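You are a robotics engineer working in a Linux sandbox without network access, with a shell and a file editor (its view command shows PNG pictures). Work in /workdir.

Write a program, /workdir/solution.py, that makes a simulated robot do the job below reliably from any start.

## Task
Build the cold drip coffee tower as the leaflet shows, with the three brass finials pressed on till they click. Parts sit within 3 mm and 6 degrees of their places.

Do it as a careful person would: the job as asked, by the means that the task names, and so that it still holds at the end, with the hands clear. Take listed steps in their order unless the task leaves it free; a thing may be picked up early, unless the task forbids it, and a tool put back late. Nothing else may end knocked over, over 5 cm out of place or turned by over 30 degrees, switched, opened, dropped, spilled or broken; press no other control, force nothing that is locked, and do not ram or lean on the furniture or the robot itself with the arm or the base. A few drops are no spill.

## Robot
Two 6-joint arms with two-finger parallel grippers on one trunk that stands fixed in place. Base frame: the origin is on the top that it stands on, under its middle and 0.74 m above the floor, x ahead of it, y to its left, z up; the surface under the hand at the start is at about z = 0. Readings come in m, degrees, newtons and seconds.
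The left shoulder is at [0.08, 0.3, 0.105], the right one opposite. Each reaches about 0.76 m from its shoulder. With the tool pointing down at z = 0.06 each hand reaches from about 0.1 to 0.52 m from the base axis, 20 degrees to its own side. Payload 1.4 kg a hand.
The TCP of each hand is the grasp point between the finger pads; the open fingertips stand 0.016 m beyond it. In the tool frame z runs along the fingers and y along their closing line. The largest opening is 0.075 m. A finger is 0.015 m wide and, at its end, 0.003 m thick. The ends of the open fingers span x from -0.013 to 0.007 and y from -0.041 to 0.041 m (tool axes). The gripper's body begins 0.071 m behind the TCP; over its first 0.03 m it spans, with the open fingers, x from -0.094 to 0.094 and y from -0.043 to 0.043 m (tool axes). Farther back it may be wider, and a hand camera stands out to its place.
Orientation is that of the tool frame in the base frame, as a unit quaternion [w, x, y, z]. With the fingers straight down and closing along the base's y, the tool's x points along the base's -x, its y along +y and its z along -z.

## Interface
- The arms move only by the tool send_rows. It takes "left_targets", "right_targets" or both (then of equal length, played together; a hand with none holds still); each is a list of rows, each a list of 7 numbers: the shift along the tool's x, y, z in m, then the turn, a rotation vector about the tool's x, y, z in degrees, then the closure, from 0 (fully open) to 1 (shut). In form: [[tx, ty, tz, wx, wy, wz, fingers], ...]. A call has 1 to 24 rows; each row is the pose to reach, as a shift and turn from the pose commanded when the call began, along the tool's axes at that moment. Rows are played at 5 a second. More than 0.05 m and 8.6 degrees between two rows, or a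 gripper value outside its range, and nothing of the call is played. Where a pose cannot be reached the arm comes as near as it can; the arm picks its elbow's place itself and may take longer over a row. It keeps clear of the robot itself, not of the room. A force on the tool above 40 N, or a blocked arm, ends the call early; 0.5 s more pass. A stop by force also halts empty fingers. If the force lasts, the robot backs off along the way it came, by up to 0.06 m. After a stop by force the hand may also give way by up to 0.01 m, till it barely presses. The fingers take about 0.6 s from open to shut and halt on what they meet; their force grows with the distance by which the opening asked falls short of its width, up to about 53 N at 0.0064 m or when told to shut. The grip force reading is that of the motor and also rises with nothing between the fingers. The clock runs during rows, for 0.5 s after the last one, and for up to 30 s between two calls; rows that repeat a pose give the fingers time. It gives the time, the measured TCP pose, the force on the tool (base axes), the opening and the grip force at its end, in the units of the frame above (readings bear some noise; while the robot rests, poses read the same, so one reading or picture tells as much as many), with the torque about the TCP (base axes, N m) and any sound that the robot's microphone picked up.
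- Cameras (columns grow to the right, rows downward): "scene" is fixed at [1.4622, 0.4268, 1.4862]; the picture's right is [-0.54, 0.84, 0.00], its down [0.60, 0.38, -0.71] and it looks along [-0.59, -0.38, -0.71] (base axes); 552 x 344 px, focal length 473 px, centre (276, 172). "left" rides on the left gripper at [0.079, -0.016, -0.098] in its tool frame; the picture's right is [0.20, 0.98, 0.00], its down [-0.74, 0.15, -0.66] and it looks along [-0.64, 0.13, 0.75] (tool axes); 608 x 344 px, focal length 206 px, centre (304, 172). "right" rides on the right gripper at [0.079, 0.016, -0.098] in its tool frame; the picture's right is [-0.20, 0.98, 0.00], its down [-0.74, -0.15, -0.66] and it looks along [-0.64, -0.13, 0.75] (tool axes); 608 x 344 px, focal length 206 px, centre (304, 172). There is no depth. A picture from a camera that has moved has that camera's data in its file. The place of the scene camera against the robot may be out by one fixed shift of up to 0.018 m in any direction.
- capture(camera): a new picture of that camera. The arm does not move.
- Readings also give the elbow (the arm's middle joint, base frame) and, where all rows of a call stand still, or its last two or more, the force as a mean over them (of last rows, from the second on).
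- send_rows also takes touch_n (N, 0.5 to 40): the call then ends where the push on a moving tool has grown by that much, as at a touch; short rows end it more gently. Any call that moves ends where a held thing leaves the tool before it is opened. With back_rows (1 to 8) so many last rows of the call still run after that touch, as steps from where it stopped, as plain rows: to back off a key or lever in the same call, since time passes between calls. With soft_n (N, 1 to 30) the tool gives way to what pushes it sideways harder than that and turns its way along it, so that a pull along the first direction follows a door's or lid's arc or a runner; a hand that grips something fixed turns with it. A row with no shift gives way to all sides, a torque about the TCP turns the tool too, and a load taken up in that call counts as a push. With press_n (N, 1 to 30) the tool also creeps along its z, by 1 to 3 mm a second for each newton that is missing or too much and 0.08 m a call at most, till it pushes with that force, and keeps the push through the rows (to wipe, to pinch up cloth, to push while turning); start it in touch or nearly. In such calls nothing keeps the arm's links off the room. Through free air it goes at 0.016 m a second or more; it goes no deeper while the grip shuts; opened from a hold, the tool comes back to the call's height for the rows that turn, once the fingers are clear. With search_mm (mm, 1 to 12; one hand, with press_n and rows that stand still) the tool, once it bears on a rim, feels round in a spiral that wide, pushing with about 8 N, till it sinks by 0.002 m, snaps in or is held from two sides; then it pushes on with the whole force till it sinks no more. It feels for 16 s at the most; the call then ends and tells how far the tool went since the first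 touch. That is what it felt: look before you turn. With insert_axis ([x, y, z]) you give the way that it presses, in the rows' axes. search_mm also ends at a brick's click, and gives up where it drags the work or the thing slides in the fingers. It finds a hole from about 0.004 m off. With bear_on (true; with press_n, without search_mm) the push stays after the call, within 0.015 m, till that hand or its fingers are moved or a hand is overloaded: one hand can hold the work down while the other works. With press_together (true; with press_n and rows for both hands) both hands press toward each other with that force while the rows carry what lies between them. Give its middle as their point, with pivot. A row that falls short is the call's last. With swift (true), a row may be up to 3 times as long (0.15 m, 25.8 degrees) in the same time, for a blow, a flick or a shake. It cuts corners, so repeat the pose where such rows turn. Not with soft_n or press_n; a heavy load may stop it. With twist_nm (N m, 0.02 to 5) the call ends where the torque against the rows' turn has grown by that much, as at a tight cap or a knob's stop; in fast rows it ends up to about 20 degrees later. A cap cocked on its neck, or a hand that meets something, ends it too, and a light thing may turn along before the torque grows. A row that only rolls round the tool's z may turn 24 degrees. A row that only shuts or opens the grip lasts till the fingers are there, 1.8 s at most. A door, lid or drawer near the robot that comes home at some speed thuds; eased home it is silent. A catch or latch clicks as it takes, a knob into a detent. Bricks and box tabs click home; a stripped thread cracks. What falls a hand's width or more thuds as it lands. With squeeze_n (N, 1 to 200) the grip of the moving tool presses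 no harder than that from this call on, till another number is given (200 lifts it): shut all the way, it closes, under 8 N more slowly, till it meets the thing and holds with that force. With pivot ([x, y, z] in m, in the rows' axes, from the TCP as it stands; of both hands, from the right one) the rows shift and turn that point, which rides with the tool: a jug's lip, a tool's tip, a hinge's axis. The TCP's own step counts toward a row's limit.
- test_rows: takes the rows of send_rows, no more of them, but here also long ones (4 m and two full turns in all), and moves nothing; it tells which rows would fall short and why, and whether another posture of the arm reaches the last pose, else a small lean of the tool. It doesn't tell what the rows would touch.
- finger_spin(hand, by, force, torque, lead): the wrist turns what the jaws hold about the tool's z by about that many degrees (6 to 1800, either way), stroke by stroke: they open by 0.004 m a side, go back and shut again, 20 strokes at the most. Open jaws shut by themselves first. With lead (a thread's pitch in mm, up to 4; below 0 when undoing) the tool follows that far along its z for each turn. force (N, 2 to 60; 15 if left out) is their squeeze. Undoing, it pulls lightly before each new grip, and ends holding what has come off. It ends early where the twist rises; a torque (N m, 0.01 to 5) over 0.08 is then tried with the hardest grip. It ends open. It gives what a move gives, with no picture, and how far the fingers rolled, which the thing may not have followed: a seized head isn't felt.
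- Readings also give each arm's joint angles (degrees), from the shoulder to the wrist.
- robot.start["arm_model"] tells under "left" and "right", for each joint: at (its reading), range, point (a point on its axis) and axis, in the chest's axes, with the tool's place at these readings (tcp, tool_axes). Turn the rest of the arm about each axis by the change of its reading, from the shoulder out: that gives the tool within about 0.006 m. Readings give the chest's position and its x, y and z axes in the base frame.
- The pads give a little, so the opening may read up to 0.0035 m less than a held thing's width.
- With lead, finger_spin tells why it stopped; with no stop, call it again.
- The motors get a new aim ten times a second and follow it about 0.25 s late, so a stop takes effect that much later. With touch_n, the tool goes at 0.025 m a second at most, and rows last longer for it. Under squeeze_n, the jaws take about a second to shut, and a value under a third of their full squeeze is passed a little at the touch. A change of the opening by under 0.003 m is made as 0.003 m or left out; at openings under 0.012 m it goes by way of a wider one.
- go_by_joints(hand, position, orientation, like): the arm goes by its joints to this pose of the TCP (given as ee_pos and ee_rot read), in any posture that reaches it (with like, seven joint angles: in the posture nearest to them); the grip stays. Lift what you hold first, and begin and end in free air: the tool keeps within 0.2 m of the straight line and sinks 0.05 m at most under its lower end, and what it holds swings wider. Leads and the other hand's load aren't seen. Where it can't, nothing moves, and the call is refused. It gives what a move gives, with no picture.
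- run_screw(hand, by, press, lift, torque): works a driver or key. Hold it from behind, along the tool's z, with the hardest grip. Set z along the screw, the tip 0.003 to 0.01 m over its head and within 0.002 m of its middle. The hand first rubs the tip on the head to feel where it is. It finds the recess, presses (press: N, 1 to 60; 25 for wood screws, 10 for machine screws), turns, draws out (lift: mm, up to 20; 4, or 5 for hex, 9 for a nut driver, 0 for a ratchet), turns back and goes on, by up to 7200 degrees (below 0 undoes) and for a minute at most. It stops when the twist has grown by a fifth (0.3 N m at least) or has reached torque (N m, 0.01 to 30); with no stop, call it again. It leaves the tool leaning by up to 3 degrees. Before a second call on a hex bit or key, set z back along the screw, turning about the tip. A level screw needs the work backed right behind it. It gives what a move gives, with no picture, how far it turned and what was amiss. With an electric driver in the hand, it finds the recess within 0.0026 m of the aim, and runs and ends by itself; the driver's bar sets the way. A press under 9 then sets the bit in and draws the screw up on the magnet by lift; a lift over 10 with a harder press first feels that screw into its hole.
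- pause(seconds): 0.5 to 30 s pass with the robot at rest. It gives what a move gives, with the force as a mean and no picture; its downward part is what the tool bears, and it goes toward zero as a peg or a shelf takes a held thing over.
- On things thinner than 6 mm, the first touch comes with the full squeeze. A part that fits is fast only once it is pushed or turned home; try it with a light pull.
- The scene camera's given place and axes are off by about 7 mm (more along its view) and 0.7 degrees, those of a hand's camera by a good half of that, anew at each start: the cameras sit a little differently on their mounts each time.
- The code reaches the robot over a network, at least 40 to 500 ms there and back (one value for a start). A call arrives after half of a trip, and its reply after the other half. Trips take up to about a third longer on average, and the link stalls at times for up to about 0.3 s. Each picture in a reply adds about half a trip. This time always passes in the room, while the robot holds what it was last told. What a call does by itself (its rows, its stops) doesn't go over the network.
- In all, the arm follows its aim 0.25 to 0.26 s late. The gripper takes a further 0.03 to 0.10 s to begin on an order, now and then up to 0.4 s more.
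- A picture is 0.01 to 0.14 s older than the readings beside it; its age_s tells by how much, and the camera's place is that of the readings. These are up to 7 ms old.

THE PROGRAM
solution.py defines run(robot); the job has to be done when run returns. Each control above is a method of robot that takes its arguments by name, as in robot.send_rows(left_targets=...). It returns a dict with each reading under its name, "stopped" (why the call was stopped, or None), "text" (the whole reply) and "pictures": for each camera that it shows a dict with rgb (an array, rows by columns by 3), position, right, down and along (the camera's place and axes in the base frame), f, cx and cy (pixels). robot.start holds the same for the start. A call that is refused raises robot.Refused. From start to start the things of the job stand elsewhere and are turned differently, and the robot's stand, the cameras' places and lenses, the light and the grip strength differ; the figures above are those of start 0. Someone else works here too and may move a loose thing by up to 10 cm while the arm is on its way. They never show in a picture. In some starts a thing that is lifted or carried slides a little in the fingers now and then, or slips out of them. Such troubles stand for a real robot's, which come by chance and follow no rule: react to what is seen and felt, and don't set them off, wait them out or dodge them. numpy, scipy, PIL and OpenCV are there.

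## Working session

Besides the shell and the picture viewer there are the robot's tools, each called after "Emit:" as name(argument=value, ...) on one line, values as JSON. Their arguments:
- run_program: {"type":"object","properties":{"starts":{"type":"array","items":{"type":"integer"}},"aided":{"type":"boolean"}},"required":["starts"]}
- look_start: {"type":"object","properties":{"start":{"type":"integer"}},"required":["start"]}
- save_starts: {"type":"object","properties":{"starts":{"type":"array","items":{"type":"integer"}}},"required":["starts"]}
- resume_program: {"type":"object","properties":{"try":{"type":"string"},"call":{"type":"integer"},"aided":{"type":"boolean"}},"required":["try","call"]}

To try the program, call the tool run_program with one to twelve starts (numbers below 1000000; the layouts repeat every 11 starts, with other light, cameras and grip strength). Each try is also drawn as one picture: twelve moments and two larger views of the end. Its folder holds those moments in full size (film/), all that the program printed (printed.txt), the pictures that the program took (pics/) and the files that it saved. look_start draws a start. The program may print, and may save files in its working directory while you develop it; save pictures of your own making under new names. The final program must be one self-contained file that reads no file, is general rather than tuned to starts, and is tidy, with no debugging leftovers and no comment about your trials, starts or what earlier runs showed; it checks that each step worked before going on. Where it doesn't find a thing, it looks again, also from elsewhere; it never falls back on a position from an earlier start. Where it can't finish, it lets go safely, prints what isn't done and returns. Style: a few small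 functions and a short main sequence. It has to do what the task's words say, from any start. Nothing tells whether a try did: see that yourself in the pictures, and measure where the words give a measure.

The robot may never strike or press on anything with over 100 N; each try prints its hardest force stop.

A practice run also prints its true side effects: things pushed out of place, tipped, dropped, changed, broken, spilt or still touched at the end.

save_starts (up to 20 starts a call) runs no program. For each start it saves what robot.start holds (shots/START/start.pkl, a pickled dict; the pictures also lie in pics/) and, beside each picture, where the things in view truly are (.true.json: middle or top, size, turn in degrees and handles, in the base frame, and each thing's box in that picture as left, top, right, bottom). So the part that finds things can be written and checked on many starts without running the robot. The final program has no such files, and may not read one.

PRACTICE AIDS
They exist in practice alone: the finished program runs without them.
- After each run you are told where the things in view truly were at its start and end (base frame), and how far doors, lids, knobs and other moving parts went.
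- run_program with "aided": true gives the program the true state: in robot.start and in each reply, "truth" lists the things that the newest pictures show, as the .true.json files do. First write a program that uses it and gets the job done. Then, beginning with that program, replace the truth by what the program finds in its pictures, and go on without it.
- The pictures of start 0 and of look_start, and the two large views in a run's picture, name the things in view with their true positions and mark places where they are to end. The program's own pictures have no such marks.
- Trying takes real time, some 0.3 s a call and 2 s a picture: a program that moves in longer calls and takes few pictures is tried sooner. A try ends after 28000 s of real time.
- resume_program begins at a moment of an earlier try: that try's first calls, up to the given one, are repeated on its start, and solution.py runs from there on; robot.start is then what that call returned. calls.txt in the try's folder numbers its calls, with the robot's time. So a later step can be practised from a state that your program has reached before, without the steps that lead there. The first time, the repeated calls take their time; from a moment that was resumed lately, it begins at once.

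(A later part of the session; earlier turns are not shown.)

View /workdir/v/a.png

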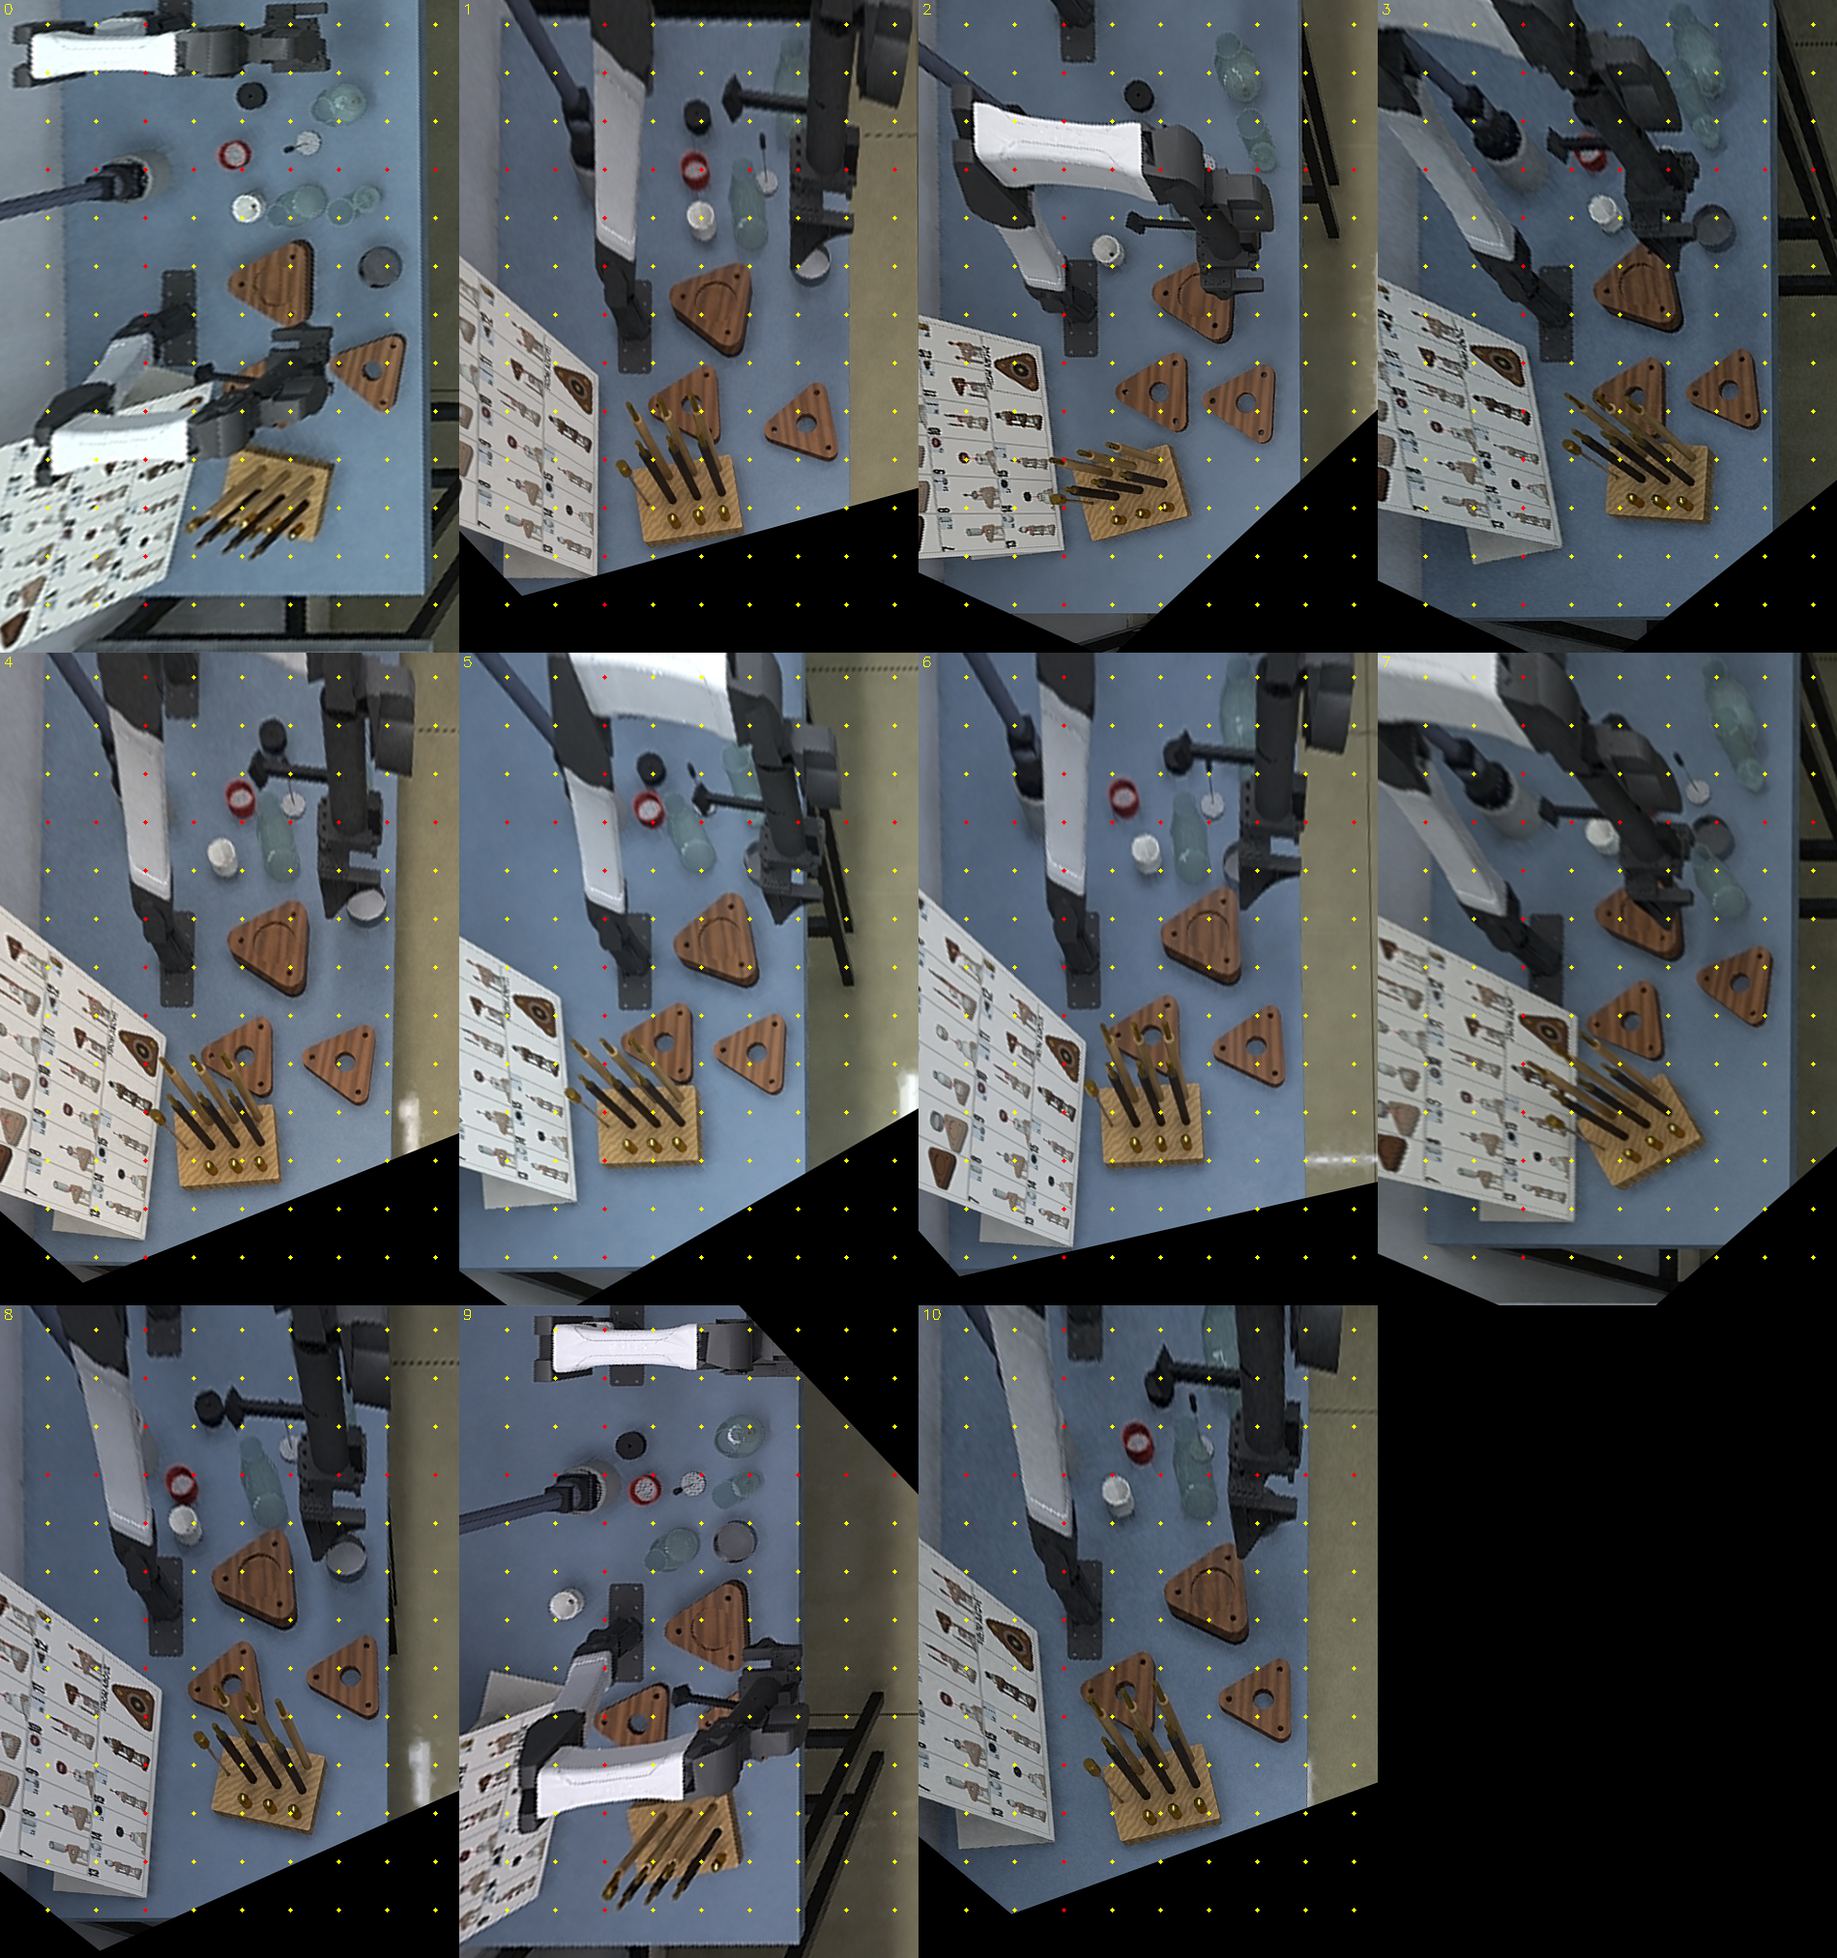

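```bash
cd /workdir && ls -la . src dev runs && wc -l src/*.py && cat src/p1_frames.py
```

```text
.:
total 44
drwxr-xr-x  9 agent agent 4096 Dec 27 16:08 .
drwxr-xr-x 22 root  root  4096 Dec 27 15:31 ..
drwxr-xr-x  2 agent agent 4096 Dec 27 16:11 dev
drwxr-xr-x  2 agent agent 4096 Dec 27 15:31 pics
drwxr-xr-x 11 agent agent 4096 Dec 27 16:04 runs
drwxr-xr-x 13 agent agent 4096 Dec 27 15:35 shots
-rw-r--r--  1 agent agent 5584 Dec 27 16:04 solution.py
drwxr-xr-x  2 agent agent 4096 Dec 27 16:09 src
drwxr-xr-x  3 agent agent 4096 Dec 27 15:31 start0
drwxr-xr-x  2 agent agent 4096 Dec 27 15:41 v

dev:
total 132
drwxr-xr-x 2 agent agent 4096 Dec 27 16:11 .
drwxr-xr-x 9 agent agent 4096 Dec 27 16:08 ..
-rw-r--r-- 1 agent agent  563 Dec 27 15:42 a1.py
-rw-r--r-- 1 agent agent 1389 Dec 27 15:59 a10.py
-rw-r--r-- 1 agent agent 1212 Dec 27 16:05 a11.py
-rw-r--r-- 1 agent agent  653 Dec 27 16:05 a12.py
-rw-r--r-- 1 agent agent 1363 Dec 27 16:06 a13.py
-rw-r--r-- 1 agent agent  969 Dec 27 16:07 a14.py
-rw-r--r-- 1 agent agent 2466 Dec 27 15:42 a2.py
-rw-r--r-- 1 agent agent 1451 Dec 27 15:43 a3.py
-rw-r--r-- 1 agent agent 2771 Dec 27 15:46 a4.py
-rw-r--r-- 1 agent agent  378 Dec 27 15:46 a5.py
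-rw-r--r-- 1 agent agent 1412 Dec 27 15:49 a6.py
-rw-r--r-- 1 agent agent 1177 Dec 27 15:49 a7.py
-rw-r--r-- 1 agent agent 1767 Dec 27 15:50 a8.py
-rw-r--r-- 1 agent agent  556 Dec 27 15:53 a9.py
-rw-r--r-- 1 agent agent 4791 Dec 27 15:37 base0.py
-rw-r--r-- 1 agent agent  615 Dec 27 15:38 e1.py
-rw-r--r-- 1 agent agent 1830 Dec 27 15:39 e2.py
-rw-r--r-- 1 agent agent 1383 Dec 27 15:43 e3.py
-rw-r--r-- 1 agent agent  719 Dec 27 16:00 e4.py
-rw-r--r-- 1 agent agent 1421 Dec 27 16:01 e5.py
-rw-r--r-- 1 agent agent  793 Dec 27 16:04 e6.py
-rw-r--r-- 1 agent agent  903 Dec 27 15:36 kin.py
-rw-r--r-- 1 agent agent 1771 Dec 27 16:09 lib.py
-rw-r--r-- 1 agent agent  810 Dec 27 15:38 mont.py
-rw-r--r-- 1 agent agent  664 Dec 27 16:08 t1.py
-rw-r--r-- 1 agent agent  817 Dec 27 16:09 t2.py
-rw-r--r-- 1 agent agent 4130 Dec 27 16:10 t3.py
-rw-r--r-- 1 agent agent  684 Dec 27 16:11 t4.py
-rw-r--r-- 1 agent agent 3468 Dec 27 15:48 vis0.py

runs:
total 44
drwxr-xr-x 11 agent agent 4096 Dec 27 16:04 .
drwxr-xr-x  9 agent agent 4096 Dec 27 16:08 ..
drwxr-xr-x  3 agent agent 4096 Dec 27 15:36 002_start4
drwxr-xr-x  4 agent agent 4096 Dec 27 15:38 003_start3
drwxr-xr-x  4 agent agent 4096 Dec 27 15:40 004_start0
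drwxr-xr-x  4 agent agent 4096 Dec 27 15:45 005_start0
drwxr-xr-x  4 agent agent 4096 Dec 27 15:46 005_start4
drwxr-xr-x  4 agent agent 4096 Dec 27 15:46 005_start8
drwxr-xr-x  4 agent agent 4096 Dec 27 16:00 006_start4
drwxr-xr-x  4 agent agent 4096 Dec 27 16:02 007_start4
drwxr-xr-x  4 agent agent 4096 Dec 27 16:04 008_start0

src:
total 48
drwxr-xr-x 2 agent agent  4096 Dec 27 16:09 .
drwxr-xr-x 9 agent agent  4096 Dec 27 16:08 ..
-rw-r--r-- 1 agent agent  5302 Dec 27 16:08 p1_frames.py
-rw-r--r-- 1 agent agent  6270 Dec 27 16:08 p2_shapes.py
-rw-r--r-- 1 agent agent  5095 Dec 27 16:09 p3_belief.py
-rw-r--r-- 1 agent agent 12217 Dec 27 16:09 p4_vision.py
-rw-r--r-- 1 agent agent   586 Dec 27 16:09 p5_scene.py
  133 src/p1_frames.py
  120 src/p2_shapes.py
  124 src/p3_belief.py
  205 src/p4_vision.py
   17 src/p5_scene.py
  599 total
"""Builds the cold drip coffee tower with the right hand while the left hand's camera looks on.

The parts are known by their shapes. Their outlines are fitted to the hand cameras' pictures, and one
Kalman filter keeps the places of all parts together with the errors of the arms and cameras.
Lengths are in metres and angles in degrees unless a name or comment says otherwise.
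"""
import itertools

import cv2
import numpy as np
from numpy.linalg import inv, norm
from scipy.spatial import ConvexHull
from scipy.spatial.transform import Rotation

MM = 0.001
RANDOM = np.random.default_rng(0)


class Trouble(Exception):
    """A step did not work."""


# ---------------------------------------------------------------- frames

def shift(x=0.0, y=0.0, z=0.0):
    frame = np.eye(4)
    frame[:3, 3] = x, y, z
    return frame


def turn(axis, angle):
    """Frame, or stack of frames, turned about 'x', 'y' or 'z'."""
    i, j = {'x': (1, 2), 'y': (2, 0), 'z': (0, 1)}[axis]
    frame = np.zeros(np.shape(angle) + (4, 4)) + np.eye(4)
    frame[..., i, i] = frame[..., j, j] = np.cos(np.radians(angle))
    frame[..., j, i] = np.sin(np.radians(angle))
    frame[..., i, j] = -frame[..., j, i]
    return frame


def from_twist(twist):
    """Frame of a shift and a rotation vector in radians."""
    frame = shift(*twist[:3])
    frame[:3, :3] = cv2.Rodrigues(np.array(twist[3:], float))[0]
    return frame


def to_twist(frame):
    return np.r_[frame[:3, 3], Rotation.from_matrix(frame[:3, :3]).as_rotvec()]


def adjoint(frame):
    """Takes a small twist about a frame to the same twist about the origin."""
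    matrix = np.kron(np.eye(2), frame[:3, :3])
    matrix[:3, 3:] = np.cross(frame[:3, 3], frame[:3, :3].T).T
    return matrix


def carry(frame, points):
    return points @ np.swapaxes(frame[..., :3, :3], -1, -2) + frame[..., None, :3, 3]


def unit(vectors):
    return vectors / (norm(vectors, axis=-1, keepdims=True) + 1e-12)


def lean(frame):
    """Angle between a frame's z axis and the vertical."""
    return np.degrees(np.arccos(np.clip(frame[2, 2], -1, 1)))


def spread(across, up, tilt, spin):
    """Standard deviations of a twist, from millimetres and degrees."""
    return np.r_[across * MM, across * MM, up * MM, np.radians([tilt, tilt, spin])]


def pointing(heading, tilt):
    """Tool tilted from straight down toward a heading, jaws level and the camera on the low side."""
    return turn('z', heading) @ turn('y', 180 - tilt)


# ---------------------------------------------------------------- kinematics

JOINTS = [('z', shift(0.06, -0.3, 0.105)), ('y', shift(x=0.02)), ('y', shift(z=0.264)),
          ('y', shift(-0.06, 0, 0.245)), ('x', shift(z=0.074)), ('y', shift())]
FLANGE = turn('x', -90) @ shift(0.044, 0, 0.1664)
LIMITS = np.array([[-148, -88, 2, -88, 2, -118], [173, 118, 175, 88, 178, 118]])
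STIFFNESS = np.radians([80, 80, 80, 10, 10, 10])  # N m per degree
MIRROR = {'right': np.eye(4), 'left': np.diag([1.0, -1, 1, 1])}


def forward(hand, joints):
    """Frames of the six links and of the tool, for one posture or a stack of them."""
    frames = [np.eye(4)]
    for (axis, offset), angle in zip(JOINTS, np.asarray(joints).T):
        frames.append(frames[-1] @ offset @ turn(axis, angle))
    return [MIRROR[hand] @ frame @ MIRROR[hand] for frame in frames[1:] + [frames[-1] @ FLANGE]]


def inverse(hand, tool):
    """Elbow-up joint angles for a tool frame or a stack of them; NaN where there are none."""
    wrist = inv(JOINTS[0][1]) @ MIRROR[hand] @ tool @ MIRROR[hand] @ inv(FLANGE)
    heading = np.degrees(np.arctan2(wrist[..., 1, 3], wrist[..., 0, 3]))
    wrist = turn('z', -heading) @ wrist
    pitch = (np.arctan2(wrist[..., 0, 1], wrist[..., 2, 1]) + np.pi / 2) % (2 * np.pi) - np.pi / 2
    out = wrist[..., 0, 3] - 0.02 - 0.074 * np.sin(pitch)
    up = wrist[..., 2, 3] - 0.074 * np.cos(pitch)
    upper, fore = 0.264, np.hypot(0.06, 0.245)
    cosine = (out ** 2 + up ** 2 - upper ** 2 - fore ** 2) / (2 * upper * fore)
    bend = np.arccos(np.where(abs(cosine) < 0.98, cosine, np.nan))
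    shoulder = np.arctan2(out, up) - np.arctan2(fore * np.sin(bend), upper + fore * np.cos(bend))
    elbow = bend + np.arctan2(0.06, 0.245)
    return np.degrees(np.stack([np.radians(heading), shoulder, elbow, pitch - shoulder - elbow,
                                np.arccos(np.clip(wrist[..., 1, 1], -1, 1)),
                                np.arctan2(wrist[..., 1, 0], -wrist[..., 1, 2])], -1))


def joint_twists(hand, frames):
    """The twist about the origin that one radian of each joint gives the tool, as columns."""
    axes = np.array([frame[:3, 'xyz'.index(axis)] * (1 if axis == 'y' else MIRROR[hand][1, 1])
                     for (axis, _), frame in zip(JOINTS, frames)])
    return np.c_[np.cross([frame[:3, 3] for frame in frames[:6]], axes), axes].T


def gravity_torques(hand, joints):
    frames = forward(hand, joints)
    twists, at = joint_twists(hand, frames), [frame[:3, 3] for frame in frames]
    masses = [(2, 1.4, (at[1] + at[2]) / 2), (3, 1.0, (at[2] + at[3]) / 2), (4, 0.85, at[4]),
              (6, 0.8, (frames[6] @ [-0.04, 0, -0.1, 1])[:3])]
    return sum((np.arange(6) < moved_by) * (np.array([0, 0, -1, -y, x, 0]) @ twists) * 9.81 * mass
               for moved_by, mass, (x, y, _) in masses)
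```

```bash
cd /workdir && cat src/p2*.py src/p3*.py
```

```text
# ---------------------------------------------------------------- shapes

class Piece:
    """A convex solid of one material."""

    def __init__(self, material, points):
        hull = ConvexHull(points)
        self.material, self.facets, self.corners = material, hull.equations, points[hull.vertices]
        self.planes = self.facets[np.unique(self.facets.round(6), axis=0, return_index=True)[1]]
        self.middle = (points.min(0) + points.max(0)) / 2
        self.radius = norm(points - self.middle, axis=1).max()
        self.thickness = (-(self.corners @ self.planes[:, :3].T + self.planes[:, 3]).min(0)).min()
        facet, corner = np.nonzero(hull.neighbors > np.arange(len(self.facets))[:, None])
        self.sides = np.stack([facet, hull.neighbors[facet, corner]])
        self.ends = np.stack([points[hull.simplices[facet, (corner + k) % 3]] for k in (1, 2)])

    def outline(self, eye):
        """Ends of the edges that bound the piece as seen from the eye, and a point inside each."""
        facing = self.facets @ np.r_[eye, 1] > 0
        start, end = self.ends[:, facing[self.sides[0]] != facing[self.sides[1]]]
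        return start, end, self.corners.mean(0) + 0 * start

    def entry(self, eye, rays):
        """How far along each unit ray the piece is met; infinity where it is missed."""
        depth = np.full(len(rays), np.inf)
        along = rays @ (self.middle - eye)
        near = (along > -self.radius) & (norm(self.middle - eye) ** 2 - along ** 2 < self.radius ** 2)
        if near.any():
            rate = rays[near] @ self.planes[:, :3].T + 1e-12
            cut = -(self.planes @ np.r_[eye, 1]) / rate
            enter, leave = np.where(rate < 0, cut, 0).max(1), np.where(rate > 0, cut, np.inf).min(1)
            depth[near] = np.where(enter < leave, enter, np.inf)
        return depth

    def distance(self, points):
        """Never more than the distance of each point from the piece; below zero inside."""
        return (points @ self.planes[:, :3].T + self.planes[:, 3]).max(-1)


class Rim:
    """The edge of a round hole in a top face, with the material outside it."""

    def __init__(self, material, radius, z, x=0.0, y=0.0, thickness=0.006):
        self.material, self.thickness, self.middle = material, thickness, np.array([x, y, z])
        self.corners = ring(radius, z) + [x, y, 0]

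    def outline(self, eye):
        start = self.corners if unit(eye - self.middle)[2] > 0.25 else self.corners[:0]
        return start, np.roll(start, 1, 0), 2 * start - self.middle


class Shape:
    def __init__(self, pieces, rims=()):
        self.pieces, self.rims = pieces, list(rims)
        self.corners = np.concatenate([piece.corners for piece in pieces])
        self.low, self.high = self.corners.min(0), self.corners.max(0)
        self.middle = (self.low + self.high) / 2
        self.radius = norm(self.corners - self.middle, axis=1).max()

    def distance(self, points):
        return np.min([piece.distance(points) for piece in self.pieces], axis=0)


def ring(radius, z, sides=32):
    angles = np.arange(sides) * 2 * np.pi / sides
    return np.c_[radius * np.cos(angles), radius * np.sin(angles), np.full(sides, z)]


def lathe(material, *profile):
    """A turned piece from (radius, height) pairs in millimetres."""
    sides = 32 if max(radius for radius, _ in profile) > 12 else 20
    return Piece(material, np.concatenate([ring(radius, z, sides) for radius, z in profile]) * MM)


def block(material, *boxes):
    """The hull of boxes, each given as ranges of x, y and z in millimetres."""
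    return Piece(material, np.array([c for box in boxes for c in itertools.product(*box)], float) * MM)


def plate(corner, thickness, middle):
    """A rounded triangle with a hole in each corner and a wide one in the middle."""
    arcs = [hole @ turn('z', angle) @ shift(x=corner) for hole in HOLES for angle in range(-60, 61, 24)]
    points = np.array([[*arc[:2, 3], z] for arc in arcs for z in (0, thickness)])
    rims = [Rim('walnut', 0.0058, thickness, *hole[:2, 3]) for hole in HOLES]
    return Shape([Piece('walnut', points)], rims + [Rim('walnut', middle, thickness)])


def finger(side):
    """One finger, on the given side of its pad's face."""
    tip, neck, shoulder, root = [((x0, x1), (0, side * y), (z, z)) for x0, x1, y, z in FINGER]
    return Shape([block('hand', tip, neck), block('hand', neck, shoulder, root)])


FINGER = [(-3, 3, 2, 16), (-16, 3, 6, -6), (-45, 3, 25, -48), (-50, 3, 25, -58)]
HOLES = [turn('z', angle) @ shift(x=0.067) for angle in (0, 120, 240)]
SHAPES = {
    'base': plate(0.028, 0.024, 0.042),
    'shelf': plate(0.0215, 0.012, 0.0205),
    'rack': Shape([block('oak', ((-99, 99), (-73, 73), (0, 22)))]),
    'drip dish': Shape([lathe('steel', (40.5, 0), (40.5, 16))]),
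    'carafe': Shape([lathe('glass', (32, 0), (35, 4), (35, 52), (25, 72)), lathe('glass', (25, 72), (25, 88))]),
    'funnel': Shape([lathe('white', (20, 0), (20, 8)), lathe('white', (26, 8), (26, 24))]),
    'pale post': Shape([lathe('brass', (5, 0), (5, 14)), lathe('oak', (9, 14), (9, 139)),
                        lathe('brass', (5, 139), (5, 162), (3, 165))]),
    'coffee cylinder': Shape([lathe('glass', (19, 0), (19, 10)), lathe('glass', (19, 10), (28, 19), (28, 95))]),
    'filter': Shape([lathe('steel', (24.5, 0), (24.5, 3)), lathe('steel', (2.5, 3), (2.5, 50)),
                     lathe('black', (6.5, 50), (6.5, 62))]),
    'spreader': Shape([lathe('red', (23, 0), (23, 6)), lathe('red', (28, 6), (28, 19))]),
    'dark post': Shape([lathe('ebony', (9, 0), (9, 113)), lathe('brass', (5, 113), (5, 134), (3, 137))]),
    'finial': Shape([lathe('brass', (10, 0), (10, 18), (6, 26), (1, 28))]),
    'globe': Shape([lathe('glass', (19, 0), (19, 10)),
                    lathe('glass', (19, 10), (33, 20), (41.5, 40), (41.5, 52), (35, 70), (26, 80)),
                    lathe('glass', (26, 80), (27, 98))]),
    'lid': Shape([lathe('black', (22, 0), (22, 6)), lathe('black', (27, 6), (27, 17))]),
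    'needle': Shape([lathe('steel', (2, 0), (2, 106)), lathe('brass', (10, 106), (10, 122))]),
}
FINGERS = {side: finger(side) for side in (-1, 1)}
PALM = Shape([block('hand', ((-92, 4), (-62, 62), (-88, -56))), block('hand', ((-75, -12), (-30, 30), (-195, -88)))])


# ---------------------------------------------------------------- what is believed

class Belief:
    """Mean and covariance of everything that is estimated."""

    def __init__(self, size=260):
        self.mean, self.cov, self.used = np.zeros(size), np.zeros((size, size)), 0
        self.pose, self.jacobian = np.eye(4), np.zeros((6, size))

    def claim(self, sigma):
        slot = slice(self.used, self.used + len(sigma))
        self.used = slot.stop
        self.forget(slot, sigma)
        return slot

    def forget(self, slot, sigma, keep=0.0):
        """Keeps a share of the entries' values and lets them relax toward the given spread."""
        keep = keep + np.zeros(len(sigma))
        self.mean[slot] *= keep
        self.cov[slot] *= keep[:, None]
        self.cov[:, slot] *= keep
        self.loosen(slot, sigma * np.sqrt(1 - keep ** 2))

    def loosen(self, slot, sigma):
        self.cov[slot, slot] += np.diag(np.square(sigma))


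class Thing:
    """A rigid thing. It rides on its parent (the belief stands for the room), off by an estimated twist."""

    def __init__(self, belief, kind, shape=None):
        self.belief, self.kind, self.shape = belief, kind, shape or SHAPES.get(kind)
        self.slot, self.parent = belief.claim(np.zeros(6)), None

    def put(self, parent, pose, sigma, pivot=None):
        """Starts the estimate afresh. The spread is taken about the pivot, an upright frame by default."""
        pivot = shift(*pose[:3, 3]) if pivot is None else pivot
        self.parent, self.pivot, self.rest = parent, inv(parent.pose) @ pivot, inv(pivot) @ pose
        self.belief.forget(self.slot, sigma)

    def loosen(self, sigma):
        self.belief.loosen(self.slot, sigma)

    @property
    def anchor(self):
        return self.parent.pose @ self.pivot @ from_twist(self.belief.mean[self.slot])

    @property
    def pose(self):
        return self.anchor @ self.rest

    @property
    def jacobian(self):
        """The thing's twist about the origin for a change in each entry of the belief."""
        jacobian, axes = self.parent.jacobian.copy(), self.parent.pose @ self.pivot
        axes[:3, 3] = self.anchor[:3, 3]
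        jacobian[:, self.slot] = adjoint(axes)
        return jacobian


class Arm:
    """An arm whose joints truly stand off their readings, by a fixed part, a sag and some play."""
    OFFSET = np.array([0, -0.5, 1.0, 2.5, 0, 0])
    FIXED = np.r_[0.6, 0.8, 1.5, 1.5, 0.8, 1.0,  0, 0.1, 0.2, 0.5, 1.0, 0.1,  0, 0.3, 0, 0.1, 0.5, 0.3]
    PLAY = np.array([0.25, 0.25, 0.2, 0.25, 0.4, 0.4])

    def __init__(self, belief, hand, reply):
        self.belief, self.hand, self.name, self.joints, self.cached = belief, hand, hand, None, (None, None)
        self.errors = belief.claim(np.r_[self.FIXED, self.PLAY])
        self.stand = belief.claim(spread(6, 5, 0.15, 0))
        self.lens = belief.claim([0.007, 1.0, 1.0])
        self.camera, self.palm = Thing(belief, 'camera'), Thing(belief, 'palm', PALM)
        self.fingers = {side: Thing(belief, 'finger', FINGERS[side]) for side in (-1, 1)}
        self.read(reply)
        self.camera.put(self, self.pose @ MIRROR[hand] @ MOUNT @ np.diag([MIRROR[hand][1, 1], 1, 1, 1]),
                        spread(4, 4, 0.4, 0.4))
        self.palm.put(self, self.pose, np.zeros(6))
        self.table_colour = None

    def read(self, reply):
        joints = np.array(reply[self.hand + '_joint angles'])[[0, 1, 3, 4, 5, 6]]
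        if self.joints is not None:
            travel = abs(joints - self.joints)
            self.belief.forget(slice(self.errors.stop - 6, self.errors.stop), self.PLAY,
                               np.exp(-travel / 8 - 0.06 * (travel.max() > 0.15)))
        self.joints, self.opening = joints, reply[self.hand + '_opening']
        self.terms = self.error_terms(joints)
        for side, thing in self.fingers.items():
            thing.put(self, self.pose @ shift(y=side * self.opening / 2), [0, 0.15 * MM, 0, 0, 0, 0], self.pose)

    def error_terms(self, joints):
        load = gravity_torques(self.hand, joints)
        return np.hstack([np.diag(term) for term in (np.ones(6), load, np.tanh(load / 0.1), np.ones(6))])

    @property
    def true_joints(self):
        return self.joints + self.OFFSET + self.terms @ self.belief.mean[self.errors]

    @property
    def base(self):
        return shift(0.008, 0, -0.004) @ from_twist(self.belief.mean[self.stand])

    @property
    def links(self):
        key = np.r_[self.true_joints, self.belief.mean[self.stand]].tobytes()
        if key != self.cached[0]:
            self.cached = key, [self.base @ frame for frame in forward(self.hand, self.true_joints)]
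        return self.cached[1]

    @property
    def pose(self):
        return self.links[-1]

    @property
    def jacobian(self):
        jacobian = self.belief.jacobian.copy()
        jacobian[:, self.errors] = np.radians(joint_twists(self.hand, self.links)) @ self.terms
        jacobian[:, self.stand] = np.eye(6)
        return jacobian


MOUNT = shift(0.079, 0.016, -0.098) @ turn('z', 101.54) @ turn('x', -41.03)
```

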